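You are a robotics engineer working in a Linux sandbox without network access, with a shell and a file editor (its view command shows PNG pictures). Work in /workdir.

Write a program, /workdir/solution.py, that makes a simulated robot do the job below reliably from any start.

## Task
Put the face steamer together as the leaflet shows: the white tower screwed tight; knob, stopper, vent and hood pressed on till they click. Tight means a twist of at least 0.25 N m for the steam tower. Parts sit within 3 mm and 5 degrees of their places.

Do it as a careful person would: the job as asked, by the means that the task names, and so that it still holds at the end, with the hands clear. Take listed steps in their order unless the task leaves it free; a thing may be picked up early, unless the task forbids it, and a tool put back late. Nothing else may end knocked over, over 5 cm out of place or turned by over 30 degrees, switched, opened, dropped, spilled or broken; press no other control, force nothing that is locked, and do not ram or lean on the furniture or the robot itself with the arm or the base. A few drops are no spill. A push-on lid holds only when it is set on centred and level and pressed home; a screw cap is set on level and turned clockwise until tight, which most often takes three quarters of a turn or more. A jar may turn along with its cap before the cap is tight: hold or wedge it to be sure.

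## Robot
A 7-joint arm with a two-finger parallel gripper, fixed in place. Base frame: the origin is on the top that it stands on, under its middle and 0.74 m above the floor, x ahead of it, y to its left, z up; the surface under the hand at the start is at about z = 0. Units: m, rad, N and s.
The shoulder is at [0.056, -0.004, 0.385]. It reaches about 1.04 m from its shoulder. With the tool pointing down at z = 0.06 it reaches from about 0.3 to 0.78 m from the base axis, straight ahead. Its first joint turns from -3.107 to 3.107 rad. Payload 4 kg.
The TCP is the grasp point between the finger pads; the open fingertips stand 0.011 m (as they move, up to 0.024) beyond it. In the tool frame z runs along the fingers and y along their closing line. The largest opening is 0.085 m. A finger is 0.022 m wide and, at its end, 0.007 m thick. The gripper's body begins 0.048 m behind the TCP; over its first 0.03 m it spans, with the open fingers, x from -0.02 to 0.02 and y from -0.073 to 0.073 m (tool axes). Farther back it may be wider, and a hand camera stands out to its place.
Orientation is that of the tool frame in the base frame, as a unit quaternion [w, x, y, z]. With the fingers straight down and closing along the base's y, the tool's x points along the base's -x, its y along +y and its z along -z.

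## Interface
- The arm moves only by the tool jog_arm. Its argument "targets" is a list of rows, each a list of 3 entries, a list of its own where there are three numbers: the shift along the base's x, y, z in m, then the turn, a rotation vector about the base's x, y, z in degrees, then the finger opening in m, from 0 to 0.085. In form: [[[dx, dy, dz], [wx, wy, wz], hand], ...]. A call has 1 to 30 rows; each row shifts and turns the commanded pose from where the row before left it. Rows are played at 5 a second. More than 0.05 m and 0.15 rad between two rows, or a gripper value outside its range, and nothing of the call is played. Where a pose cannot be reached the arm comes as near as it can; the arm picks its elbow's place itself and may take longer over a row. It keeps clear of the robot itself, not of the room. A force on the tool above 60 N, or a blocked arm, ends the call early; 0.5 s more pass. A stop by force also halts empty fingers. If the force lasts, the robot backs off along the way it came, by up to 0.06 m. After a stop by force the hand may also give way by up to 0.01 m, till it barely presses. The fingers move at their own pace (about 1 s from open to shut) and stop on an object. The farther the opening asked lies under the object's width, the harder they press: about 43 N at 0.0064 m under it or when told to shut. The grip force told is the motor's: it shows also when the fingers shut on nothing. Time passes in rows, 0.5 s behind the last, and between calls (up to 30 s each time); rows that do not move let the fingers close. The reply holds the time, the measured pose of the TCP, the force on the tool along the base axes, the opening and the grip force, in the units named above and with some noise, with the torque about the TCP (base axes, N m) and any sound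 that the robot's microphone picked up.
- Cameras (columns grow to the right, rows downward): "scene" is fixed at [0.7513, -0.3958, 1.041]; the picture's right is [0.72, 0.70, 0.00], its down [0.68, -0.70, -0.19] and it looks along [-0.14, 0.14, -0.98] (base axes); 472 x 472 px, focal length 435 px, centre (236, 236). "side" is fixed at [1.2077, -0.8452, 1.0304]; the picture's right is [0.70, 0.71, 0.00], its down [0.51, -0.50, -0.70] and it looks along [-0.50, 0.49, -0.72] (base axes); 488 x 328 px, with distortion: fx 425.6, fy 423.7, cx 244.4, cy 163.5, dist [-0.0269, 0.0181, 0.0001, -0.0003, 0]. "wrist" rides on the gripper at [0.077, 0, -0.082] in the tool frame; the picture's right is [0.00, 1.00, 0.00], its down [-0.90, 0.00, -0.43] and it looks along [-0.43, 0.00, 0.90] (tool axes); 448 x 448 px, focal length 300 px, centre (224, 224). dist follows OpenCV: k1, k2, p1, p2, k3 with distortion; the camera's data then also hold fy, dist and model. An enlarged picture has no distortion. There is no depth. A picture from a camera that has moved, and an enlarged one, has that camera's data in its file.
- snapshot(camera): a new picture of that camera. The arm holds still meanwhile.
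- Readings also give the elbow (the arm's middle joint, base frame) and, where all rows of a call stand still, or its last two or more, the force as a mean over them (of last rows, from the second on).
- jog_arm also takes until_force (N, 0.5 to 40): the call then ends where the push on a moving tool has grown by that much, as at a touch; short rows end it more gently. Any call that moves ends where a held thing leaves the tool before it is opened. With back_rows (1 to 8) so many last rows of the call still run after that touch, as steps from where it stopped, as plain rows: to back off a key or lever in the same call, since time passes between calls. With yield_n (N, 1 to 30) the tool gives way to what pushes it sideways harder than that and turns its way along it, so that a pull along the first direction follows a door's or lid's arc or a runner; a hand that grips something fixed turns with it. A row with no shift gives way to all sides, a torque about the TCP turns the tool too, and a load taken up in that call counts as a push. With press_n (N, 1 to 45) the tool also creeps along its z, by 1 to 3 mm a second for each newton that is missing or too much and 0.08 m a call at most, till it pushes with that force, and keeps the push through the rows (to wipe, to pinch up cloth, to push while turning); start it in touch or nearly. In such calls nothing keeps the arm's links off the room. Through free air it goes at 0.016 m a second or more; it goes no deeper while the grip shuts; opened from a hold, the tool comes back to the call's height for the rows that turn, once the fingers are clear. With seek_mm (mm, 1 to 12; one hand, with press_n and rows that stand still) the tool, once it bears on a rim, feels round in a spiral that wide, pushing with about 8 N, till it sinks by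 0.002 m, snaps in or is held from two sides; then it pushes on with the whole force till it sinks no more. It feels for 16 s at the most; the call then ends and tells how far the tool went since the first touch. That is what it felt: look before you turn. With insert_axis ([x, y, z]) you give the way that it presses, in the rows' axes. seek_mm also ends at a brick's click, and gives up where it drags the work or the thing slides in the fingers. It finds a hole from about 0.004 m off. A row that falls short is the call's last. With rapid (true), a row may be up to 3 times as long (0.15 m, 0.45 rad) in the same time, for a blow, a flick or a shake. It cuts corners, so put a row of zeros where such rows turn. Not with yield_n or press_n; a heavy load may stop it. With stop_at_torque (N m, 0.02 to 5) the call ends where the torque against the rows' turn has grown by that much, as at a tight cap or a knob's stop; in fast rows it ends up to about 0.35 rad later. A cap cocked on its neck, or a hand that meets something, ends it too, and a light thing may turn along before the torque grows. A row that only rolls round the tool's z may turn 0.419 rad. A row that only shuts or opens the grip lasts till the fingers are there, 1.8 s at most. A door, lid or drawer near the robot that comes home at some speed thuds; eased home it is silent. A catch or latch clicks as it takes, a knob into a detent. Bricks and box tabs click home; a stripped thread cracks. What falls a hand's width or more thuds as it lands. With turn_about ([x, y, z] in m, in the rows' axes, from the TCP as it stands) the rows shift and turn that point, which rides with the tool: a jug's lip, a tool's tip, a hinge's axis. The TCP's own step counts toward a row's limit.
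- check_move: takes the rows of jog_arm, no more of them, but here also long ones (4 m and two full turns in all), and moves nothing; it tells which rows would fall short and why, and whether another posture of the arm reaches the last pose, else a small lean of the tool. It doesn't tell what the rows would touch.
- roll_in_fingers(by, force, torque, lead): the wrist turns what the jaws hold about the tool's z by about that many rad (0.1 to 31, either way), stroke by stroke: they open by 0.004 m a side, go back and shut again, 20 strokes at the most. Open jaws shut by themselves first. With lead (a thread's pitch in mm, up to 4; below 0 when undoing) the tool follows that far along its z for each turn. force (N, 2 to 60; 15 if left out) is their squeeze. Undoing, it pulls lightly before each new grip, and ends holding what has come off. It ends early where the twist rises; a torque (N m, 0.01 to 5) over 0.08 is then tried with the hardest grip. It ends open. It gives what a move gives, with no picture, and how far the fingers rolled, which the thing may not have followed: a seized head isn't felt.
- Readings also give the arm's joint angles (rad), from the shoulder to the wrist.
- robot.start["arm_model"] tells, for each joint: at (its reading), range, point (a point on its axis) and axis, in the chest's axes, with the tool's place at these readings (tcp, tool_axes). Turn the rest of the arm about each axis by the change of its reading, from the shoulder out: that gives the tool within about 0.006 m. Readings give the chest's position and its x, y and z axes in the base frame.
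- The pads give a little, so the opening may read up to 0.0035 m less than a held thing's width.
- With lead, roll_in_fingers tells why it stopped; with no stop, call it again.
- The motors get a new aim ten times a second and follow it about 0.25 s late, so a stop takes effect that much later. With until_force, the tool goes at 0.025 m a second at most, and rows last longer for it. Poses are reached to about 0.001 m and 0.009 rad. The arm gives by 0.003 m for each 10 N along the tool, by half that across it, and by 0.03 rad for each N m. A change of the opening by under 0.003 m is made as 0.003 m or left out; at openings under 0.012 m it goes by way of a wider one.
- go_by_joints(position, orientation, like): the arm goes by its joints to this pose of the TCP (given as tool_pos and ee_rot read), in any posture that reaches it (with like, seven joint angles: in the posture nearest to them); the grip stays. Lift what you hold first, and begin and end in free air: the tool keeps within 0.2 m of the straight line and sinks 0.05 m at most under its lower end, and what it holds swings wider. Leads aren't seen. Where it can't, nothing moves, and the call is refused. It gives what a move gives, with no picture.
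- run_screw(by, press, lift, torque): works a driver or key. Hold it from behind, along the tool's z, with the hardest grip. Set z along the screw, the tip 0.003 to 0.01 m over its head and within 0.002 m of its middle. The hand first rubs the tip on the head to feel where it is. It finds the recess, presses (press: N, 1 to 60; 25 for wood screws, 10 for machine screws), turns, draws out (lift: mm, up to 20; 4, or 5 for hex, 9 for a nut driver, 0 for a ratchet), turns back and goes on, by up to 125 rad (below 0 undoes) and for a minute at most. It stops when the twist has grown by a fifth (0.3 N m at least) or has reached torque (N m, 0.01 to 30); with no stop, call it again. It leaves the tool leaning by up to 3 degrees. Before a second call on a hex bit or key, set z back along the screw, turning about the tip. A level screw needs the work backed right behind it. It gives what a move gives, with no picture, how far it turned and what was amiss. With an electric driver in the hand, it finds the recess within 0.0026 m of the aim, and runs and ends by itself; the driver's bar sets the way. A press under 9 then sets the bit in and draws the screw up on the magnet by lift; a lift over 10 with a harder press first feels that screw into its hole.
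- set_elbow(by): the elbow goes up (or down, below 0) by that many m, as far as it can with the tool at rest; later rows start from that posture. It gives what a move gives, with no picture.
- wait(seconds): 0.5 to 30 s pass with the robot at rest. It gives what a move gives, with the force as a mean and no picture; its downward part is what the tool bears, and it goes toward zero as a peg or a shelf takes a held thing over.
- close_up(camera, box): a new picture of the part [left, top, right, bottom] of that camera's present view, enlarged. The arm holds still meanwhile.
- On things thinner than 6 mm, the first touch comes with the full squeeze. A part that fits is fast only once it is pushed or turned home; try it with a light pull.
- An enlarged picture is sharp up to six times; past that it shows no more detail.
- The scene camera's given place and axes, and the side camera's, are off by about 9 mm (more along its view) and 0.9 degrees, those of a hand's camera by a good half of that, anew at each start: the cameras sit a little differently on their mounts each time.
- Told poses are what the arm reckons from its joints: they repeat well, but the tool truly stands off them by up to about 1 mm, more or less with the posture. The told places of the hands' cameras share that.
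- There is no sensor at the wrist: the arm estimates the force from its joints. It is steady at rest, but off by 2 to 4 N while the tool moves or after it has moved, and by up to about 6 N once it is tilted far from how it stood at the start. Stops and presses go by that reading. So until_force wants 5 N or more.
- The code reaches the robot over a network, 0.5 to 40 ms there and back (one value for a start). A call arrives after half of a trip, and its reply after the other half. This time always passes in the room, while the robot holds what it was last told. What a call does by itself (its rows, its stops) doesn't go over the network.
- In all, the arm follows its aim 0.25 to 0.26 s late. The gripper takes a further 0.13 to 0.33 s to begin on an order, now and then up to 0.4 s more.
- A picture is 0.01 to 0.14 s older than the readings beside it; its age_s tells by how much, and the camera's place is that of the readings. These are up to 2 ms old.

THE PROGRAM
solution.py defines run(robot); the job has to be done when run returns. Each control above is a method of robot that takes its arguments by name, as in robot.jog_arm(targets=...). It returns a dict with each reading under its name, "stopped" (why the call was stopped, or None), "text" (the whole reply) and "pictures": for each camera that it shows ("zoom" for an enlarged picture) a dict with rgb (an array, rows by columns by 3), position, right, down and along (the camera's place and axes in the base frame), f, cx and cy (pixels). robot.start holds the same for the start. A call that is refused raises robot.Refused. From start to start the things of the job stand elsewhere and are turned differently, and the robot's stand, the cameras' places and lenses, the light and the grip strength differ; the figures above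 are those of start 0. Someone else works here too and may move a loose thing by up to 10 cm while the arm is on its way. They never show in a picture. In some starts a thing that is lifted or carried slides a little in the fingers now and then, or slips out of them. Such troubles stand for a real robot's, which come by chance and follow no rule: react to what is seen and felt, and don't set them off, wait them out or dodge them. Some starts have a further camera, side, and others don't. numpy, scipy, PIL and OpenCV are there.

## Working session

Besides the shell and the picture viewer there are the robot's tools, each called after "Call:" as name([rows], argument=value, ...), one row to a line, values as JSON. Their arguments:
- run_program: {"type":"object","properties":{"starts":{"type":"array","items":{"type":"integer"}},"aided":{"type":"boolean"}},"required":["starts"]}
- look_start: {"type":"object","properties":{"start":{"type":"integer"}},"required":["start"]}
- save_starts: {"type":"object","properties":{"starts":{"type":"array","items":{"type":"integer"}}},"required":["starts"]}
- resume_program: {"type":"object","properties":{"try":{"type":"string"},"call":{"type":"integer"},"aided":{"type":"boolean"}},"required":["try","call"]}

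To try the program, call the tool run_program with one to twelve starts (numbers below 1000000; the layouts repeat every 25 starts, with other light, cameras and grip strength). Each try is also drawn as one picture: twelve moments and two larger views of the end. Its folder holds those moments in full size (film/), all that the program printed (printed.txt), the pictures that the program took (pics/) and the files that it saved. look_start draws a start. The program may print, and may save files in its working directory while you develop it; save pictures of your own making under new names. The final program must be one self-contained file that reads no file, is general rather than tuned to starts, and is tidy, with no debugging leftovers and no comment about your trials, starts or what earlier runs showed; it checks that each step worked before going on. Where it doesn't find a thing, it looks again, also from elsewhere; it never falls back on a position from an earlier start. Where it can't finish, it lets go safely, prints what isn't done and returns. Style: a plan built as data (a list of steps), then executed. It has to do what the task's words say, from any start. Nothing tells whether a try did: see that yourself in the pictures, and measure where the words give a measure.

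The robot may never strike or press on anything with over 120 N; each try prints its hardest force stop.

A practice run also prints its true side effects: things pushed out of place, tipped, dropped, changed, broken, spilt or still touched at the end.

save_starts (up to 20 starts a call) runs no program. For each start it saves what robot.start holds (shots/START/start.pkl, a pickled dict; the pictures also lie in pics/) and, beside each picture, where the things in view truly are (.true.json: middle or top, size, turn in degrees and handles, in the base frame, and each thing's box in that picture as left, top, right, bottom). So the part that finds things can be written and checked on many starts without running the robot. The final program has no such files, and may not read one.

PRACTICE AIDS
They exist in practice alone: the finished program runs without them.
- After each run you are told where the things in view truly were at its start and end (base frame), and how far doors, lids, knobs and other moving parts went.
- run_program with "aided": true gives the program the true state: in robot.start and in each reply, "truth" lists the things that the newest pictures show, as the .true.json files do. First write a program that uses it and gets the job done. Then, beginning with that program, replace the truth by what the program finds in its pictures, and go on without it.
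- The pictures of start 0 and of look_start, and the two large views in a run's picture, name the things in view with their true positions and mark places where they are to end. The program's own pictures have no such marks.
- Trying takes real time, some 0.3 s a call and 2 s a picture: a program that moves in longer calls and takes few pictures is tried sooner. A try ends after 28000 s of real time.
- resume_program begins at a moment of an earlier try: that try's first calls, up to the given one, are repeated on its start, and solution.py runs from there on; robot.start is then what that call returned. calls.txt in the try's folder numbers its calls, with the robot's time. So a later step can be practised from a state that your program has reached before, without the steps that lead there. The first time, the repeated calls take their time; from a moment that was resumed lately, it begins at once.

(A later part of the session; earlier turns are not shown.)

```bash
cd /workdir; wc -l w/src/*; cat w/src/4_arm.py
```

```text
  186 w/src/1_geometry.py
  287 w/src/2_shapes.py
  206 w/src/3_vision.py
  135 w/src/3b_detect.py
  183 w/src/4_arm.py
  281 w/src/5_cell.py
  203 w/src/6_survey.py
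  558 w/src/7_job.py
 2039 total

# ------------------------------------------------------------------------------------- the arm

def blend(start, end, step=0.04, angle=0.13):
    """Poses along the straight line from one pose to another, without the first."""
    shift, spin = end.p - start.p, turn_between(start.R, end.R)
    count = int(max(norm(shift) / step, norm(spin) / angle)) + 1
    return [Pose(start.p + shift * t, turn(spin * t) @ start.R) for t in np.arange(1, count + 1) / count]


def separation(a, b):
    return norm(a.p - b.p) + 0.1 * norm(turn_between(a.R, b.R))


def closest(poses, pose):
    """The index of the pose in a list that lies nearest to this one."""
    return int(np.argmin([separation(pose, other) for other in poses]))


class Arm:
    """The robot's controls. `aim` is the commanded pose, `tool` the measured one."""

    def __init__(self, robot):
        self.robot, self.reading = robot, robot.start
        self.aim, self.grip = self.tool, min(OPEN, self.gap)
        self.mounts = {"wrist": np.zeros(6), "scene": np.zeros(6)}
        self.lenses = {name: robot.start["pictures"][name] for name in self.mounts}
        self.clicked = self.loaded = False
        self.bumps = 0

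    @property
    def tool(self):
        w, x, y, z = self.reading["ee_rot"]
        return Pose(np.array(self.reading["tool_pos"]), Rotation.from_quat([x, y, z, w]).as_matrix())

    @property
    def joints(self):
        return np.array(self.reading["joint angles"])

    @property
    def gap(self):
        return self.reading["finger_gap"]

    @property
    def force(self):
        return np.array(self.reading["contact_force"])

    @property
    def grip_force(self):
        return self.reading["grip_force"]

    @property
    def holding(self):
        return self.gap > 0.0012 and self.grip_force > 1.2

    def call(self, control, **arguments):
        try:
            self.reading = getattr(self.robot, control)(**arguments)
        except self.robot.Refused as refusal:
            self.aim = self.tool
            raise Setback(f"the robot refused a move ({refusal})") from refusal
        self.clicked |= bool(re.search(r"heard:.*(click|snap)", self.reading["text"]))

    def follow(self, poses, **options):
        """Go through these poses; returns why the arm stopped early, or None."""
        poses = [pose for a, b in zip([self.aim] + poses, poses) for pose in blend(a, b, 0.049, 0.145)]
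        for first in range(0, len(poses), 30):
            rows = []
            for pose in poses[first:first + 30]:
                rows.append([(pose.p - self.aim.p).tolist(),
                             (turn_between(self.aim.R, pose.R) / DEG).tolist(), float(self.grip)])
                self.aim = pose
            self.call("jog_arm", targets=rows, **options)
            if self.reading["stopped"] or "press_n" in options:
                self.aim = self.tool
                return self.reading["stopped"]
        return None

    def move(self, poses):
        """Go through these poses in free air; if something is in the way, come back."""
        path, goal = [self.aim] + poses, poses[-1]
        stopped = self.follow(poses)
        if stopped and "blocked" in stopped:
            self.bumps += 1
            self.follow(path[:max(1, closest(path, self.tool))][::-1])
        elif stopped and "left the tool" in stopped and not self.loaded:
            stopped = self.follow(poses[closest(poses, self.tool):])
        for _ in range(3):
            miss = separation(self.tool, goal)
            if miss < 0.005 and not stopped:
                return
            if stopped or miss > 0.03 or norm(self.force) > 10 or "out of reach" in self.reading["text"]:
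                break
            self.aim = self.tool
            stopped = self.follow([goal])
        self.aim = self.tool
        raise Setback(f"the arm did not get where it should ({stopped or 'it fell short'})")

    def shift(self, shift, step=0.03):
        self.move(blend(self.aim, self.aim.shifted(shift), step))

    def trim(self, goal, within=0.0007):
        """Correct the aim till the measured pose is the goal."""
        for _ in range(5):
            shift, spin = goal.p - self.tool.p, turn_between(self.tool.R, goal.R)
            if norm(shift * [1, 1, 0.7]) < within and norm(spin) < 0.015 or norm(self.force) > 10:
                break
            spin *= norm(spin) > 0.012
            self.follow([Pose(self.aim.p + 0.7 * shift, turn(spin) @ self.aim.R)])

    def feel(self, shift, force=8.0, step=0.002):
        """Move slowly till the tool meets something; returns whether it did."""
        return bool(self.follow(blend(self.aim, self.aim.shifted(shift), step), until_force=force))

    def lower(self, goal):
        """Go straight to a pose near other things, and stop at any touch."""
        if self.follow(blend(self.aim, goal, 0.012), until_force=9):
            raise Setback("the hand met something on its way down")

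    def press(self, force, rows=6, **options):
        """Push straight down with this force."""
        return self.follow([self.aim] * rows, press_n=force, insert_axis=[0, 0, -1], **options)

    def set_grip(self, gap):
        self.grip, self.loaded = float(np.clip(gap, 0, OPEN)), False
        self.follow([self.aim])

    def close_on(self, width, squeeze):
        """Close the jaws and let them settle; returns whether they hold something of this width."""
        self.set_grip(width - squeeze)
        for _ in range(4):
            gap = self.gap
            if not self.follow([self.aim] * 2) and abs(self.gap - gap) < 0.0005:
                break
        self.loaded = self.holding and -0.007 < self.gap - width < 0.003
        return self.loaded

    def go_by_joints(self, joints):
        """Go straight to a posture; returns why the arm stopped early, or None."""
        goal = linkage(joints)[2]
        x, y, z, w = Rotation.from_matrix(goal.R).as_quat().tolist()
        self.call("go_by_joints", position=goal.p.tolist(), orientation=[w, x, y, z],
                  like=joints.tolist())
        self.aim = self.tool if self.reading["stopped"] else goal
        return self.reading["stopped"]

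    def go(self, route):
        """Go from posture to posture; if something is in the way, come back."""
        for before, joints in zip(route, route[1:]):
            stopped = self.go_by_joints(joints)
            if stopped and "left the tool" in stopped and not self.loaded:
                stopped = self.go_by_joints(joints)
            if stopped and "blocked" in stopped:
                self.bumps += 1
                self.go_by_joints(before)
            if stopped:
                raise Setback(f"the arm did not get where it should ({stopped})")

    def bodies(self, camera):
        """The corners of the parts of the robot that may stand in this camera's view."""
        tool, cube, ball = self.tool, box_surface((2, 2, 2)), 0.085 * unit(box_surface((3, 3, 3)))
        margin = 0.003 if camera == "wrist" else 0.015
        hand = [tool.out(centre + (half + margin) * cube)
                for centre, half in hand_boxes(round(self.gap / MM))]
        if camera == "wrist":
            return hand[:9]
        joints = [SHOULDER * [1, 1, 0], SHOULDER, self.reading["elbow"],
                  wrist_at(tool), tool.p - 0.05 * tool.R[:, 2]]
        return hand + [np.vstack([a + ball, b + ball]) for a, b in zip(joints, joints[1:])]

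    def look(self, camera="wrist", at=None, size=None):
        """A new picture, if asked enlarged to show a ball of this size round that point."""
        mount, gap = self.mounts[camera], self.gap if camera == "wrist" else None
        if at is None:
            return View(self.robot.snapshot(camera=camera)["pictures"][camera], mount, gap)
        whole = View(self.lenses[camera], mount)
        if camera == "wrist":
            whole.told = self.tool.times(CAMERA)
        extent = np.array(whole.rgb.shape[1::-1])
        half = np.clip(size / whole.pixel_size(at), extent.min() / 12, extent.min() / 2)
        middle = np.clip(whole.project(at), half, extent - half)
        reply = self.robot.close_up(camera=camera, box=np.r_[middle - half, middle + half].tolist())
        return View(reply["pictures"]["zoom"], mount, gap)
```

```bash
cd /workdir; cat w/src/5_cell.py
```

```text
# ------------------------------------------------------------------------------------- planning

# A grasp is the tool's pose in a part's frame, with the jaws' gaps on the part and on the way to it.
Grasp = namedtuple("Grasp", "tool closed opened cost")
# A reach is the tool's pose on a part, how far the hand comes straight down to it, and where it
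# passes over everything on the table before that.
Reach = namedtuple("Reach", "cost part grasp tool rise over")
# Ways round to a goal: at which radius, and how much of its lean the tool keeps meanwhile.
DETOURS = ((None, 1), (0.4, 1), (0.3, 1), (0.55, 1), (0.45, 0))
STRIDE = np.array([0.7, 0.2, 0.15, 0.5, 0.5, 1.6])  # the most that one hop changes of each polar number
FITTING_LEANS = (0, -5, 5, -10, 10, -18, 18, -30, 30)
ANY_LEANS = FITTING_LEANS + tuple(sign * lean for lean in (45, 60, 72, 90, 108, 120, 135, 150)
                                  for sign in (1, -1))


def grasps(name, leans, fitting=False):
    """Ways to hold a part. Each may be turned round the part's axis."""
    hold, top = HOLDS[name], SHAPES[name].height
    for lean, depth, side, extra in itertools.product(np.multiply(leans, DEG), (0.01, 0.004),
                                                      (1, -1) if hold.offset else (1,), (0.018, 0.01)):
        inset = 0.011 * abs(np.sin(lean)) + depth * abs(np.cos(lean))
        if np.cos(lean) > -0.01:
            height = (hold.fitting if fitting else max(hold.low, top - FINGER_REACH)) + inset
        else:
            height = min(hold.high, top - 0.003, FINGER_REACH) - inset
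        if hold.low - 0.003 <= height <= hold.high + 0.003:
            R = tool_axes(0, lean)
            tool = Pose([0, side * hold.offset, height] - R[:, 2] * (fingertip(hold.width) - depth), R)
            yield Grasp(tool, hold.width, hold.width + extra, 0.3 * (depth < 0.01) + 0.4 * (extra < 0.018))


def pushes(gap, height):
    """Ways to set the fingertips on a part at this height."""
    for lean in np.multiply(FITTING_LEANS, DEG):
        R = tool_axes(0, lean)
        yield Grasp(Pose(UP * height - R[:, 2] * fingertip(gap), R), gap, gap, 2 * abs(lean))


def spun(pose, angle):
    """A round part's pose, turned about its own axis."""
    return Pose(pose.p, pose.R @ about_z(angle))


def spins(pose):
    """The turns about a part's axis at which the jaws close level, or nearly so."""
    if abs(pose.R[2, 2]) > 0.95:
        return np.arange(0, 360, 15) * DEG
    return np.arctan2(pose.R[2, 1], pose.R[2, 0]) + np.add.outer([0, 180], [0, -15, 15, -30, 30]).ravel() * DEG


def viewpoint(target, heading, lean, distance):
    """The tool pose whose camera looks at a point from this far."""
    R = tool_axes(bearing(target) + heading, lean)
    return Pose(target - R @ (CAMERA.R[:, 2] * distance + CAMERA.p), R)


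def lifted(tool, rise):
    return from_polar(to_polar(tool) + np.r_[0, 0, rise, 0, 0, 0])


def stations(start, end, fewest=0):
    """Poses from one set of polar numbers to another, a hop apart, without the first."""
    count = max(fewest, int(np.ceil((abs(end - start) / STRIDE).max() - 0.01)))
    return [from_polar(polar) for polar in np.linspace(start, end, count + 1)[1:]]


def between(start, end):
    """Postures along the straight way from one to another."""
    return np.linspace(start, end, int(abs(end - start).max() / 0.06) + 3)


def hop_costs(starts, ends):
    """What it costs to go straight from each posture for one pose to each for another."""
    halfway = linkage((starts[:, None] + ends).reshape(-1, 7) / 2)[2].p
    stray = norm(halfway - (linkage(starts[0])[2].p + linkage(ends[0])[2].p) / 2)
    return 0.1 * norm(starts[:, None] - ends) ** 2 + 200 * stray.reshape(len(starts), -1) ** 2


class Cell:
    """What is known to stand where, and moves that keep clear of it."""

    def __init__(self, arm):
        self.arm, self.things = arm, {}
        self.held = self.in_hand = None
        self.tuck = 0  # under the lamps, 1 or -1: the elbow is kept low, on the right or the left
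        self.dead_ends = []  # poses that the arm has failed to get to

    def others(self, *names):
        return [thing for name, thing in self.things.items() if name not in names]

    def carried(self):
        """The part in the hand, at its present pose."""
        if self.held:
            self.held.pose = self.arm.tool.times(self.in_hand)
        return self.held

    def distance(self, points, ignore=(), table=True):
        """How far each point is from the table, the robot's foot and the things, up to 4 cm."""
        column = np.maximum(norm((points - SHOULDER)[:, :2]) - 0.06, points[:, 2] - 0.46)
        distance = np.minimum(np.minimum(column, box_distance(points, *STAND)), 0.04)
        for thing in self.others(*ignore):
            near = (norm(points - thing.centre) < thing.shape.size + 0.04) | (thing.name == "leaflet")
            if near.any():
                distance[near] = np.minimum(distance[near], thing.distance(points[near]))
        return np.minimum(distance, points[:, 2]) if table else distance

    @property
    def ceiling(self):
        """The height at which something passes over anything on the table."""
        return max(SHAPES["tank"].height, SHAPES["base"].height) + 0.015

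    def room(self, tool, gap, ignore=(), over=None):
        """The room to spare round the hand; fingers right over `over` don't count."""
        points, on_finger = hand_skin(round(gap / MM))
        points = tool.out(points)
        room = self.distance(points, ignore) - np.where(on_finger, 0.001, 0.006)
        if over is not None and over.tilt < 0.3:
            aside = norm((points - over.pose.p)[:, :2]) > over.shape.radius + 0.004
            room = room[aside | (points[:, 2] < 0.02)]
        return room.min()

    def arm_room(self, joints):
        """For rows of postures, the room between the arm and the things, lamps, wall and joint stops."""
        shoulder, elbow, wrist = linkage(joints)[0][1::2]
        forearm = np.linspace(elbow, wrist, 10)
        shell = forearm[2:, :, None] + LINK_RADIUS * np.vstack([np.eye(3), -np.eye(3)])
        room = self.distance(shell.reshape(-1, 3)).reshape(shell.shape[:3]).min((0, 2)) - 0.005
        links = np.vstack([np.linspace(shoulder, elbow, 8)[2:], forearm])
        room = np.minimum(room, norm((links - MAST)[..., :2]).min(0) - MAST_RADIUS - LINK_RADIUS)
        if "leaflet" in self.things:
            wall = self.things["leaflet"].pose
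            x, y, z = wall.into(links).T
            beyond = np.maximum(Leaflet.WALL - LAMP_REACH - y, 0)
            under = np.maximum(LAMP_HEIGHT - z, (LAMP_HEIGHT + beyond - z) / 2 ** 0.5)
            gaps = np.dstack([under, LAMP_GAP - abs(x - wall.into(SHOULDER)[0])])
            lamps = norm(gaps.clip(0)) + gaps.max(2).clip(None, 0) - 0.02 * self.arm.bumps
            room = np.minimum(room, np.minimum(lamps, Leaflet.WALL - 0.03 - y).min(1) - LINK_RADIUS)
        return np.minimum(room, (JOINT_LIMITS - abs(joints)).min(1))

    def strain(self, tool):
        """How awkward a pose is for the arm, wherever its elbow is; infinite out of reach."""
        span = norm(wrist_at(tool) - SHOULDER)
        if not WRIST_RANGE[0] <= span <= WRIST_RANGE[1]:
            return np.inf
        sideways, outward, twist = to_polar(tool)[3:]
        return (np.hypot(sideways, outward) + 0.5 * abs(sideways) + 0.12 * (twist - 0.4 * self.tuck) ** 2
                + 6 * max(0, span - 0.7, 0.285 - span))

    def posture_costs(self, tool, then=()):
        """The postures for a pose and what each costs, if the arm is then jogged through more poses."""
        joints = postures(tool)
        passed = np.vstack([joints, *foresee(joints, then)])
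        room = self.arm_room(passed).reshape(-1, len(joints)).min(0)
        # Where a joint is straight and the one beside it stands across, the arm loses a way to move.
        nimble = np.hypot(np.sin(passed[:, [1, 5]]), np.cos(passed[:, [2, 4]])).reshape(-1, len(joints), 2)
        costs = (20 * np.maximum(0.03 - room, 0) + 0.6 * (SWINGS - 0.45 * self.tuck) ** 2 + 0.2 * (BENDS < 0)
                 + np.maximum(abs(joints[:, 4]) - 1.6, 0) + 3 * np.maximum(0.5 - nimble.min((0, 2)), 0))
        return joints, np.where(room >= 0, costs, np.inf)

    def reaches(self, parts, holds, placing=False):
        """Ways to bring the hand down to any of these parts, or to set one there; cheapest first."""
        ways = [(part, grasp, spun(part.pose, angle).times(grasp.tool))
                for part in parts for grasp in holds for angle in spins(part.pose)]
        waiting = sorted((self.strain(tool) + grasp.cost, index) for index, (_, grasp, tool) in enumerate(ways))
        ready = []
        for cost, index in waiting + [(np.inf, None)]:
            while ready and ready[0][0] <= cost:
                yield heapq.heappop(ready)[2]
            if cost == np.inf:
                return
            reach = self.checked_reach(cost, *ways[index], placing)
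            if reach:
                heapq.heappush(ready, (reach.cost, index, reach))

    def checked_reach(self, cost, part, grasp, tool, placing):
        """A reach, with what it costs more for lack of room; None if hand or arm don't fit."""
        lowest = tool.out(hand_skin(round(grasp.closed / MM))[0])[:, 2].min()
        rise = 0.03 if placing else max(0.035, part.skin[:, 2].max() + 0.015 - lowest)
        ignore, over = ((part.name,), part) if placing else ((), None)
        room = self.room(tool, grasp.closed, (part.name,), over)
        for lift in np.linspace(0, rise, 4):
            if room < 0 or self.strain(tool.shifted(UP * lift)) == np.inf:
                return None
            room = min(room, self.room(tool.shifted(UP * lift), grasp.opened, ignore, over))
        lowest = min(lowest, part.skin[:, 2].min()) if placing else lowest
        high = lifted(tool, max(rise, self.ceiling - lowest))
        if room < 0 or any(separation(high, pose) < 0.01 for pose in self.dead_ends):
            return None
        cost += 200 * max(0, 0.005 - room) + self.posture_costs(high, blend(high, tool, 0.1))[1].min()
        return Reach(cost, part, grasp, tool, rise, high) if cost < np.inf else None

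    def best_reach(self, parts, holds, placing=False):
        return next(self.reaches(parts, list(holds), placing), None)

    def room_in_transit(self, tool):
        ignore = [self.held.name] if self.held else []
        room = self.room(tool, max(self.arm.gap, self.arm.grip), ignore)
        if self.held:
            skin = tool.times(self.in_hand).out(self.held.shape.skin[::3])
            room = min(room, self.distance(skin, ignore).min())
        return room

    def above_all(self, tool):
        """This pose, raised till the hand and its load would pass over anything on the table."""
        points = hand_skin(round(min(self.arm.gap, self.arm.grip) / MM))[0]
        if self.held:
            points = np.vstack([points, self.in_hand.out(self.held.shape.skin)])
        return lifted(tool, max(0, self.ceiling - tool.out(points)[:, 2].min()))

    def arm_passes(self, start, end):
        """Whether the arm has room from one posture to another, and the tool goes nearly straight."""
        joints = between(start, end)
        places, room = linkage(joints)[2].p, self.arm_room(joints)
        stray = places - np.linspace(places[0], places[-1], len(places))
        return room.min() >= min(0, room[0]) - 0.005 and norm(stray).max() < 0.15 and stray[:, 2].min() > -0.04

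    def best_way(self, choices):
        """The cheapest way that the arm can take through one posture of each choice; or None."""
        hops = [hop_costs(starts, ends) + costs for (starts, _), (ends, costs) in zip(choices, choices[1:])]
        for _ in range(25):
            picks, totals = np.zeros((1, 1), int), np.zeros(1)
            for hop in hops:
                sums = totals[:, None] + hop
                picks, totals = np.c_[picks[sums.argmin(0)], np.arange(hop.shape[1])], sums.min(0)
            if totals.min() == np.inf:
                break
            picks = picks[totals.argmin()]
            way = [joints[pick] for (joints, _), pick in zip(choices, picks)]
            for index, hop in enumerate(hops):
                if not self.arm_passes(way[index], way[index + 1]):
                    hop[picks[index], picks[index + 1]] = np.inf
                    break
            else:
                return way
        return None

    def route(self, goal, then=()):
        """Postures that lead up, round and down to the goal, clear of everything; or None."""
        aim, arrival = self.arm.aim, self.posture_costs(goal, then)
        if arrival[1].min() == np.inf:
            return None
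        present = next(foresee(self.arm.joints, [aim]))[None], None
        at_ends = min(0.005, self.room_in_transit(aim), self.room_in_transit(goal)) - 0.002
        lowest = [to_polar(self.above_all(tool)) for tool in (aim, goal)]
        for wanted, (radius, leaning), height, fewest in itertools.product(
                (0.014, 0.007), DETOURS, np.arange(0.12, 0.4, 0.04), (0, 3)):
            first, last = (np.r_[polar[:2], max(polar[2], height), polar[3:]] for polar in lowest)
            detour = [np.r_[polar[0], radius, polar[2], polar[3:5] * leaning, polar[5]]
                      for polar in (first, last) if radius]
            corners = [first] + detour + [last]
            up, down = stations(to_polar(aim), first), stations(last, to_polar(goal))
            across = [tool for a, b in zip(corners, corners[1:]) for tool in stations(a, b, fewest)]
            tools = (up + across + down)[:-1]
            needs = [at_ends] * len(up) + [wanted] * len(across) + [at_ends] * (len(down) + 1)
            if all(self.room_in_transit(tool) >= need for tool, need in zip(tools, needs)):
                way = self.best_way([present, *map(self.posture_costs, tools), arrival])
                if way and all(self.room_in_transit(tool) >= need for a, b, need in zip(way, way[1:], needs)
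                               for tool in map(Pose, *linkage(between(a, b))[2])):
                    return way
        return None

    def rise(self):
        """Lift the hand over everything on the table, as far as the elbow has room for that."""
        poses = blend(self.arm.aim, self.above_all(self.arm.aim), 0.02)
        room = self.arm_room(np.array(list(foresee(self.arm.joints, poses))))
        self.arm.move(poses[:2 + np.cumprod(room[2:] >= min(0, room[0])).sum()])

    def travel(self, goal, then=()):
        """Go to a pose in free air, in a posture that suits the poses that are to follow."""
        self.rise()
        self.dead_ends.append(goal)
        way = self.route(goal, then)
        if way is None:
            raise Setback("there is no clear way for the arm")
        self.arm.go(way)
        self.dead_ends.pop()

    def approach(self, reach, then=()):
        self.travel(reach.over, blend(reach.over, reach.tool, 0.05) + list(then))
```

```bash
cd /workdir; cat w/src/7_job.py
```

```text
# ------------------------------------------------------------------------------------- the job

# A step of the leaflet: the part, its seat on the base, the height of its foot (mm) when the hand lets
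# go of it and when it is home, how it is made fast, and for a push the jaws' gap and the height on
# the part (mm) at which the fingertips bear.
Step = namedtuple("Step", "part seat let_go home finish gap bear", defaults=(0, 0))
PLAN = [
    Step("knob", SteamerBase.SHAFT, 56.5, 53.6, "click", 0, 16),
    Step("filter", SteamerBase.NECK, 63, 28, "push", 0, 58),
    Step("seal", SteamerBase.NECK, 69, 52, "ease", 44.5, 8),
    Step("tower", SteamerBase.NECK, 66, 60, "screw"),
    Step("cup", SteamerBase.NECK, 112, 112, "rest"),
    Step("wick", SteamerBase.NECK, 118.5, 116, "rest"),
    Step("tank", SteamerBase.WELL, 28, 28, "rest"),
    Step("stopper", SteamerBase.WELL, 112.5, 111, "click", 0, 19.9),
    Step("vent", SteamerBase.NECK, 123.5, 122, "click", 0, 35),
    Step("hood", SteamerBase.NECK, 128, 127, "click", 63, 30),
]
TIGHT = 0.4  # N m; more than is asked for, since the arm only estimates it
STROKE_STEP = 2 * np.pi / 64
ATTEMPTS = 10
LYING_COST = 4  # a part that is set down on its side has to be taken once more


class Job(Survey):
    """The steps of the assembly."""

    first_fit = first_match = None  # how the held part showed when it was taken
    regrip = False  # whether it is to be set down and taken anew

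    def assemble(self, step):
        """Do one step, going on after a setback from wherever the part then is."""
        for attempt in range(1, ATTEMPTS + 1):
            try:
                if step.part not in SHAPES["base"].fittings:
                    self.fetch(step)
                    self.insert(step)
                getattr(self, step.finish)(step)
                self.check(step)
                return
            except Setback as setback:
                print(f"{step.part}: {setback}")
                self.back_off(step)
                if attempt == ATTEMPTS:
                    raise

    def back_off(self, step):
        """Lift the hand clear. A part that has left the fingers is expected right under them."""
        with contextlib.suppress(Setback):
            self.rise()
        if self.held and not self.arm.holding:
            part, self.held, self.arm.loaded = self.carried(), None, False
            if norm(self.things["base"].pose.into(part.pose.p)[:2] - step.seat[:2]) < 0.012:
                self.note_fitted(step, step.let_go)
            else:
                part.pose = resting(part.name, part.centre * [1, 1, 0], 0, 0).pose
                self.lost.add(part.name)

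    def leave(self):
        """Set down whatever is still in the hand, and lift the hand clear."""
        with contextlib.suppress(Setback):
            if self.held:
                self.regrip = True
                self.put_down()
        with contextlib.suppress(Setback):
            if self.held:
                self.arm.feel(-UP * self.carried().centre[2], 6, 0.004)
                self.let_go()
        with contextlib.suppress(Setback):
            self.rise()

    # ----- taking and laying down

    def seated(self, step, height):
        """The step's part as it would stand on its seat at this height (mm)."""
        return Thing(step.part, Pose(self.find("base").pose.out(np.r_[step.seat[:2], height * MM]), np.eye(3)))

    def present_grasp(self):
        hold = HOLDS[self.held.name]
        return Grasp(self.in_hand.inverse(), hold.width, hold.width + hold.play, 0)

    def way_in(self, step, grasp):
        """The best way to set the part on its seat with this grasp, or None."""
        hold = HOLDS[step.part]
        fingers = grasp.tool.out(hand_skin(round(hold.width / MM))[0])
        if fingers[:, 2].min() < hold.fitting - 0.002 or grasp.tool.R[2, 2] > -0.8:
            return None
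        grasp = grasp._replace(opened=hold.width + hold.play, cost=0)
        return self.best_reach([self.seated(step, step.let_go)], [grasp], placing=True)

    def free_places(self, name, tilt):
        """The part at rest on bare places among the things, where it is easily reached."""
        view, radius = self.arm.look("scene"), SHAPES[name].size
        marked = view.detail * view.uncovered(self.arm.bodies("scene") + [self.things[name].skin])
        border = cv2.convexHull(np.array(self.seen_at, np.float32)[:, :2].copy())
        places = []
        for away, side in itertools.product(np.arange(0.36, 0.67, 0.03), np.arange(-110, 111, 4) * DEG):
            place = SHOULDER * [1, 1, 0] + about_z(side)[:, 0] * away
            disc = place + np.vstack([ring_points(radius * share, 0.01, 0.01)[0] for share in (0.3, 0.7, 1.1)])
            room = self.distance(disc, (name,), table=False).min()
            if cv2.pointPolygonTest(border, place[:2].tolist(), False) > 0 and room > 0.01:
                places.append((10 * view.read(marked, disc).mean() - 30 * room
                               + norm(place - self.things[name].centre), place))
        chosen = []
        for _, place in sorted(places, key=lambda entry: entry[0]):
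            if len(chosen) < 8 and all(norm(place - other) > 0.06 for other in chosen):
                chosen.append(place)
        if not tilt:
            return [resting(name, place, 0, 0) for place in chosen]
        lying = [resting(name, place, tilt * DEG, bearing(place) + heading * DEG)
                 for place in chosen for heading in (160, 180, 200)]
        holds = list(grasps(name, (45, -45, 60, -60)))
        retaken = filter(None, (self.best_reach([thing], holds, placing=True) for thing in lying))
        return [reach.part for reach in sorted(retaken, key=lambda reach: reach.cost)[:5]]

    def resting_places(self, name):
        """Bare places for the part, upright and on its side, each kind with what it adds in cost."""
        for tilt in sorted(LOOKS[name].tilts)[:2]:
            yield LYING_COST * bool(tilt), self.free_places(name, tilt)

    def best_pick(self, part, holds, onward, lowest=np.inf):
        """The way to take a part that costs least together with the onward move; or None."""
        best, tried = None, set()
        for reach in self.reaches([part], list(holds)):
            if reach.cost >= lowest:
                break
            key = reach.grasp.tool.p.tobytes() + reach.grasp.tool.R.tobytes()
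            if key not in tried:
                tried.add(key)
                then = onward(reach.grasp)
                if then and reach.cost + then.cost < lowest:
                    lowest = reach.cost + then.cost
                    best = reach._replace(cost=lowest)
        return best

    def choose_pick(self, step):
        """A way to take the part: to fit it if possible, else to set it where it can be taken better."""
        part = self.find(step.part)
        reach = self.best_pick(part, grasps(part.name, FITTING_LEANS, fitting=True),
                               lambda grasp: self.way_in(step, grasp)) if part.tilt < 0.6 else None
        for toll, places in () if reach else self.resting_places(part.name):
            reach = self.best_pick(part, grasps(part.name, ANY_LEANS),
                                   lambda grasp: self.best_reach(places, [grasp], placing=True),
                                   reach.cost - toll if reach else np.inf) or reach
        if reach is None:
            self.lost.add(part.name)
            raise Setback("there is no way to take it")
        return reach

    def fetch(self, step):
        """Get the part into the hand, held so that it can be fitted."""
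        self.find("base")
        for _ in range(4):
            if not self.held:
                self.pick(self.choose_pick(step))
            if not self.regrip and self.way_in(step, self.present_grasp()):
                return
            self.put_down()
        raise Setback("it can't be held so that it can be fitted")

    def pick(self, reach):
        arm, part, hold = self.arm, reach.part, HOLDS[reach.part.name]
        planned = part.centre
        arm.grip = reach.grasp.opened
        self.approach(reach)
        self.scan()
        if self.things[part.name] is not part or self.room(reach.tool, hold.width, (part.name,)) < -0.002:
            raise Setback("things have been moved")
        for rise in (reach.rise, 0):
            arm.lower(self.hand_on(part, reach).shifted(UP * rise))
            if not self.sight(part, self.look_at(part)) or norm(part.centre - planned) > 0.012:
                self.lost.add(part.name)
                raise Setback("it is no longer where it was")
        arm.trim(self.hand_on(part, reach), 0.001)
        arm.set_grip(hold.width + 0.004)
        if not arm.close_on(hold.width, hold.squeeze) or not self.take_in_hand(part):
            arm.set_grip(reach.grasp.opened)
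            self.lost.add(part.name)
            raise Setback("the fingers did not close on it as they should")
        arm.shift(UP * 0.03, 0.015)

    @staticmethod
    def hand_on(part, reach):
        """The tool's pose for a reach, now that the part's pose is known better."""
        tools = [spun(part.pose, angle).times(reach.grasp.tool) for angle in spins(part.pose)]
        return min(tools, key=lambda tool: norm(turn_between(tool.R, reach.tool.R)))

    def look_at(self, part):
        return self.look(part.centre, 1.3 * part.shape.size + 0.008)

    def sight(self, part, view, free=None):
        """Fit a standing or lying part's pose from close by; returns whether it is there."""
        if free is None:
            free = ON_TABLE if part.tilt > 0.3 else freedom((10, 10, 0))
        others, fits = self.present(part.name), []
        near = best_shifts(part, view, others, 0.005, 0.001, unit(free[:3, :2].T), count=2)
        for shift, lengths in [(0, COARSE + FINE)] + [(shift, FINE) for _, shift in near]:
            trial = Thing(part.name, part.pose.shifted(shift))
            refine(trial, [view], others, free, lengths)
            fits.append((edge_match(trial, view, others)[0] - 0.03 * bool(fits), trial.pose))
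        match, part.pose = max(fits, key=lambda fit: fit[0])
        return match > 0.3

    def take_in_hand(self, part):
        """Note how a part that has just been gripped sits in the hand; returns whether it is there."""
        tool, view, free = self.arm.tool, self.look_at(part), None
        if not HOLDS[part.name].offset:
            part.pose = part.pose.shifted(-tool.R[:, 1] * tool.into(part.centre)[1])
        if part.name == "wick":  # it is squeezed out of round, so its sides don't tell where it is
            free = freedom((5, 0, 0), axes=np.column_stack([np.cross(tool.R[:, 1], UP), tool.R[:, 1], UP]))
        if not self.sight(part, view, free):
            return False
        self.lost.discard(part.name)
        self.held, self.in_hand, self.regrip = part, tool.inverse().times(part.pose), False
        self.first_match, pose = self.fit_in_hand(part.pose, view)
        self.first_fit = tool.inverse().times(pose)
        return True

    def fit_in_hand(self, pose, view):
        """How well, and at which pose near this one, a picture shows the part between the pads."""
        trial, others = Thing(self.held.name, pose), self.present(self.held.name)
        refine(trial, [view], others, freedom((3, 0, 3), (0, 4, 0), self.arm.tool.R), COARSE[2:] + FINE)
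        return edge_match(trial, view, others)[0], trial.pose

    def check_hold(self):
        """Compare the part with how it looked when it was taken, and follow it if it has slid."""
        part, tool = self.carried(), self.arm.tool
        if not self.arm.holding:
            raise Setback("it has slipped out of the fingers")
        view, others = self.look_at(part), self.present(part.name)
        before = tool.times(self.first_fit)
        match, pose = self.fit_in_hand(before, view)
        pads = tool.out(UP * (fingertip(self.arm.gap) - 0.008))
        bar = max(match + 0.15, 0.85 * self.first_match)
        for angle in np.array([0, -8, 8, -18, 18, -30, 30]) * DEG if match < 0.72 * self.first_match else ():
            trial = Thing(part.name, before.turned(tool.R[:, 1] * angle, pads))
            for _, shift in best_shifts(trial, view, others, 0.014, 0.0015, tool.R.T[::2], count=2):
                fit = self.fit_in_hand(trial.pose.shifted(shift), view)
                if fit[0] > max(match, bar):
                    match, pose = fit
        if match < 0.22:
            self.regrip = True
            raise Setback("it doesn't show in the fingers")
        points = view.edges(Thing(part.name, before), others, 300)[0]
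        change = pose.times(before.inverse())
        slide = norm(view.project(change.out(points)) - view.project(points)) * view.pixel_size(part.centre)
        if slide.mean() > 0.0007:
            part.pose = change.times(part.pose)
            self.in_hand, self.first_fit = tool.inverse().times(part.pose), tool.inverse().times(pose)
        if slide.mean() > 0.006:
            self.regrip = True
            raise Setback("it has slid in the fingers")

    def put_down(self):
        """Set the part in the hand on a bare place, upright if possible."""
        arm, part = self.arm, self.held
        ways = [(reach.cost + toll, reach) for toll, places in self.resting_places(part.name)
                for reach in [self.best_reach(places, [self.present_grasp()], placing=True)] if reach]
        if not ways:
            raise Setback("there is no place to set it down")
        reach = min(ways, key=lambda way: way[0])[1]
        self.approach(reach)
        if not self.regrip:
            self.check_hold()
        reach = self.best_reach([reach.part], [self.present_grasp()], placing=True) or reach
        arm.follow(blend(arm.aim, reach.tool.shifted(UP * 0.008), 0.012), until_force=9)
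        for _ in range(2):
            height = arm.tool.p[2] - reach.tool.p[2]
            if height > 0.004:
                arm.feel(-UP * (height + (0.003 if part.name == "wick" else 0.012)), 6)
        if self.regrip or abs(arm.tool.p[2] - reach.tool.p[2]) > 0.005:
            self.lost.add(part.name)
        try:
            self.let_go()
        finally:
            part.pose = Pose(np.r_[part.pose.p[:2], reach.part.pose.p[2]], reach.part.pose.R)

    def let_go(self):
        hold = HOLDS[self.carried().name]
        self.held = None
        self.arm.set_grip(hold.width + hold.play)
        self.arm.shift(UP * 0.03, 0.015)
        self.rise()

    # ----- fitting

    def come_over(self, reach, then=()):
        """Bring the hand high over a seat, and see that the base is still there."""
        base = self.find("base")
        self.approach(reach, then)
        self.scan()
        if "base" in self.lost or self.things["base"] is not base:
            raise Setback("the base has been moved")

    def sight_seat(self, step):
        """Fit the base's pose from close by, round a seat."""
        base = self.things["base"]
        top = np.r_[step.seat[:2], base.shape.top_at(step.seat)]
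        before = base.pose.out(top)
        view, others = self.look(before, max(0.055, 1.5 * SHAPES[step.part].radius)), self.present("base")
        refine(base, [view], others, freedom((5, 5, 0), (0, 0, 1)), COARSE[1:] + FINE)
        if edge_match(base, view, others)[0] < 0.35 or norm(base.pose.out(top) - before) > 0.006:
            self.lost.add("base")
            raise Setback("the base is no longer where it was")

    def tool_over(self, step, reach, grasp, height):
        """The tool's pose, facing as in the reach, with the part over its seat at this height (mm)."""
        tool = self.seated(step, height).pose.times(grasp.tool)
        heading = turn_between(tool.R, reach.tool.R)[2]
        for _ in range(3):
            heading += turn_between(about_z(heading) @ tool.R, reach.tool.R)[2]
        return tool.turned(UP * heading, self.seated(step, height).pose.p)

    def foot_height(self):
        return self.carried().pose.p[2] / MM

    def insert(self, step):
        """Set the part in the hand on its seat, and let go of it."""
        arm, base = self.arm, SHAPES["base"]
        reach = self.way_in(step, self.present_grasp())
        self.come_over(reach)
        self.check_hold()
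        if not self.way_in(step, self.present_grasp()):
            raise Setback("it has slid too far in the fingers")
        top = base.top_at(step.seat) / MM
        arm.lower(self.tool_over(step, reach, self.present_grasp(), top + 12))
        self.sight_seat(step)
        over = self.tool_over(step, reach, self.present_grasp(), top + 4)
        arm.lower(over)
        arm.trim(over)
        arm.clicked = False
        firmest = float(np.clip(0.5 * arm.grip_force, 14, 26))
        for force, stuck_above in ((6, np.inf), (12, top - 3), (firmest, 0)):
            if self.foot_height() > step.let_go + 1.5:
                arm.feel(UP * (step.let_go - 3 - self.foot_height()) * MM, force)
            if self.foot_height() > max(step.let_go + 2, stuck_above):
                arm.press(12, 2, seek_mm=3)
                arm.press(2, 4)
        self.check_hold()
        if self.foot_height() > step.let_go + 2.5 or self.held.tilt > 9 * DEG:
            self.regrip = True
            raise Setback("it does not go onto its seat")
        height = max(self.foot_height(), step.home)
        self.note_fitted(step, height)
        self.let_go()

    def note_fitted(self, step, height):
        self.things.pop(step.part, None)
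        SHAPES["base"].fittings[step.part] = (np.r_[step.seat[:2], height * MM], SHAPES[step.part])

    def rest(self, step):
        """A part that only rests on its seat needs nothing more."""

    def click(self, step):
        self.push(step)
        if not self.arm.clicked:
            raise Setback("it did not click")

    def come_to_push(self, step, reach):
        """Bring the fingertips just over a part that stands on its seat."""
        self.rise()
        self.arm.grip = reach.grasp.opened
        self.come_over(reach)
        self.sight_seat(step)
        top = self.see_on_seat(step).skin[:, 2].max() / MM
        over = self.tool_over(step, reach, reach.grasp, top - step.bear + 5)
        self.arm.lower(over)
        self.arm.trim(over)

    def pushed_to(self, reach):
        """The height (mm) of the foot of the part on which the fingertips bear."""
        return self.arm.tool.times(reach.grasp.tool.inverse()).p[2] / MM

    def ways_to_push(self, step):
        holds = list(pushes(step.gap * MM, step.bear * MM))
        ways = self.reaches([self.seated(step, step.home)], holds, placing=True)
        first = next(ways, None)
        if first is None:
            raise Setback("there is no way to press on it")
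        across = (way for way in ways if abs(way.tool.R[:, 1] @ first.tool.R[:, 1]) < 0.3)
        return itertools.chain([first], itertools.islice(across, 1))

    def end_push(self, step, reach):
        self.arm.press(2, 5)
        height = self.pushed_to(reach)
        self.note_fitted(step, max(height, step.home))
        self.arm.shift(UP * 0.03, 0.015)
        if height > step.home + 2:
            raise Setback(f"it stands {height - step.home:.0f} mm too high")

    def push(self, step):
        """Press on a part from above, harder and harder, till it clicks or is home."""
        arm, reach = self.arm, next(self.ways_to_push(step))
        self.come_to_push(step, reach)
        arm.feel(UP * (step.home - 5 - self.pushed_to(reach)) * MM, 6)
        for force in (15, 25, 35, 45):
            for _ in range(6):
                before = self.pushed_to(reach)
                arm.press(force)
                if before - self.pushed_to(reach) < 1.5:
                    break
            if self.pushed_to(reach) < step.home + 1.5 and (arm.clicked or step.finish == "push"):
                break
        else:
            arm.follow([arm.aim.shifted(-UP * depth * MM) for depth in (1, 2, 3, 3, 3)])
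        self.end_push(step, reach)

    def ease(self, step):
        """Work a ring down its neck a little at a time, from two sides in turn so that it can't cock."""
        arm, ways = self.arm, list(self.ways_to_push(step))
        self.come_to_push(step, ways[0])
        height, force = self.pushed_to(ways[0]) - 5, 12
        for count, reach in zip(range(12), itertools.cycle(ways)):
            if count:
                self.approach(reach)
                over = self.tool_over(step, reach, reach.grasp, step.let_go + 4)
                arm.lower(over)
                arm.trim(over)
            goal = height - 3.5 if height > step.home + 9 else step.home - 2
            arm.feel(UP * (goal - 0.3 * force - self.pushed_to(reach)) * MM, force)
            before, height = height, self.pushed_to(reach)
            if height < step.home + 1.5:
                break
            if before - height < 1:
                force = min(force + 7, 40)
        arm.press(force + 5)
        self.end_push(step, reach)

    def stroke(self, step):
        """The reach for a clockwise stroke with the fingers round the tower, and the poses along it."""
        tower, hold, strokes = self.seated(step, step.home + 3), HOLDS[step.part], []
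        for lean in FITTING_LEANS:
            grasp = next(grasps(step.part, [lean], fitting=True))._replace(opened=hold.width + hold.play)
            tools = [spun(tower.pose, -index * STROKE_STEP).times(grasp.tool) for index in range(64)]
            ring = [self.checked_reach(self.strain(tool), tower, grasp, tool, True) for tool in tools]
            for first, count in itertools.product(range(64), (25, 18, 12, 8, 5)):
                arc = (ring + ring)[first:first + count]
                if all(arc):
                    strokes.append((max(reach.cost for reach in arc) + 25 / count, arc))
            if any(cost < 2.3 for cost, _ in strokes):
                break
        if not strokes:
            raise Setback("there is no room to turn it")
        arc = min(strokes, key=lambda entry: entry[0])[1]
        return arc[0], [reach.tool for reach in arc]

    def screw(self, step):
        """Turn the tower clockwise, stroke by stroke and pressing down on it, till it is tight."""
        arm, hold = self.arm, HOLDS[step.part]
        reach, tools = self.stroke(step)
        arm.grip = hold.width + hold.play
        self.come_over(reach, tools[::-2][::-1])
        self.sight_seat(step)
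        self.see_on_seat(step)
        turned, tight = 0.0, False
        while not tight and turned < 8 * np.pi:
            start = self.tool_over(step, reach, reach.grasp, step.home + 3)
            shift = start.p - tools[0].p
            arm.lower(start)
            arm.trim(start, 0.001)
            if not arm.close_on(hold.width, hold.squeeze):
                arm.set_grip(hold.width + hold.play)
                raise Setback("the fingers did not close on it")
            try:
                tight = self.twist([tool.shifted(shift) for tool in tools[1:]])
            finally:
                arm.press(2, 4)
                arm.set_grip(hold.width + hold.play)
            done = [tool.shifted(shift) for tool in tools[:1 + closest(tools, arm.tool)]]
            turned += max(len(done), 3) * STROKE_STEP
            if not tight:
                arm.move(done[::-1])
                self.sight_seat(step)
        arm.shift(UP * 0.04, 0.015)
        if not tight:
            raise Setback("it does not get tight")
        self.note_fitted(step, step.home)

    def twist(self, tools):
        """One stroke through these poses; returns whether it ended with the tower tight."""
        arm = self.arm
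        force = float(np.clip(0.4 * arm.grip_force, 12, 22))
        down = dict(press_n=force, insert_axis=[0, 0, -1])
        axis = self.seated(PLAN[3], 0).pose.p
        bias = []
        for _ in range(3):
            arm.press(force, 2)
            bias.append(arm.reading["wrist_torque"][2])
        offset = arm.aim.p - tools[0].p
        if not arm.follow([tool.shifted(offset) for tool in tools], stop_at_torque=0.35, **down):
            return False
        firm = []
        for _ in range(14):
            arm.follow([arm.aim.turned(-UP * 0.025, axis)] * 3, **down)
            firm.append(arm.reading["wrist_torque"][2] - np.mean(bias) > TIGHT)
            if sum(firm[-6:]) == 4:
                return True
        return False

    # ----- checking

    def see_on_seat(self, step):
        """A fitted part at the height and tilt that a picture shows. If it isn't there, it is lost."""
        base, (place, _) = self.things["base"], SHAPES["base"].fittings.pop(step.part)
        expected = Thing(step.part, Pose(base.pose.out(place), np.eye(3)))
        view, others = self.look(expected.centre + UP * 0.005, 1.3 * expected.shape.size + 0.012), self.present()

        def fitted(pose):
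            part = Thing(step.part, pose)
            refine(part, [view], others, freedom((0.5, 0.5, 2), (3, 3, 0)), COARSE[2:] + FINE)
            return edge_match(part, view, others)[0], part

        match, part = fitted(expected.pose)
        bar = match + 0.1
        rise = base.shape.top_at(step.seat) - place[2]
        for lean in level_grid(10 * DEG, 10 * DEG, 10 * DEG).reshape(-1, 3) if match < 0.66 else ():
            trial = Thing(step.part, expected.pose.turned(lean, expected.centre).shifted(UP * rise / 2))
            for _, shift in best_shifts(trial, view, others, rise / 2 + 0.003, 0.0015, np.array([UP, 0 * UP]), 1):
                fit = fitted(trial.pose.shifted(shift))
                if fit[0] > max(match, bar):
                    match, part = fit
        if match < 0.35:
            self.things[step.part] = part
            self.lost.add(step.part)
            raise Setback("it is not on its seat")
        self.note_fitted(step, place[2] / MM)
        return part

    def check(self, step):
        """See that a part sits at its place. One that only rests there amiss is to be taken again."""
        self.rise()
        with contextlib.suppress(Setback):
            self.sight_seat(step)
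        self.find("base")
        part = self.see_on_seat(step)
        if part.pose.p[2] / MM > step.home + 4 or part.tilt > 6 * DEG:
            if step.finish == "rest":
                del SHAPES["base"].fittings[step.part]
                self.things[step.part] = part
            raise Setback("it does not sit right")
        self.note_fitted(step, step.home)
        print(f"{step.part}: in place")


def run(robot):
    SHAPES["base"] = SteamerBase()
    job, steps = Job(Arm(robot)), list(PLAN)
    try:
        job.look_round()
        while steps:
            job.assemble(steps[0])
            steps.pop(0)
    except Setback as setback:
        print(f"Stopped: {setback}. Not fitted: {', '.join(step.part for step in steps)}.")
    finally:
        job.leave()
```

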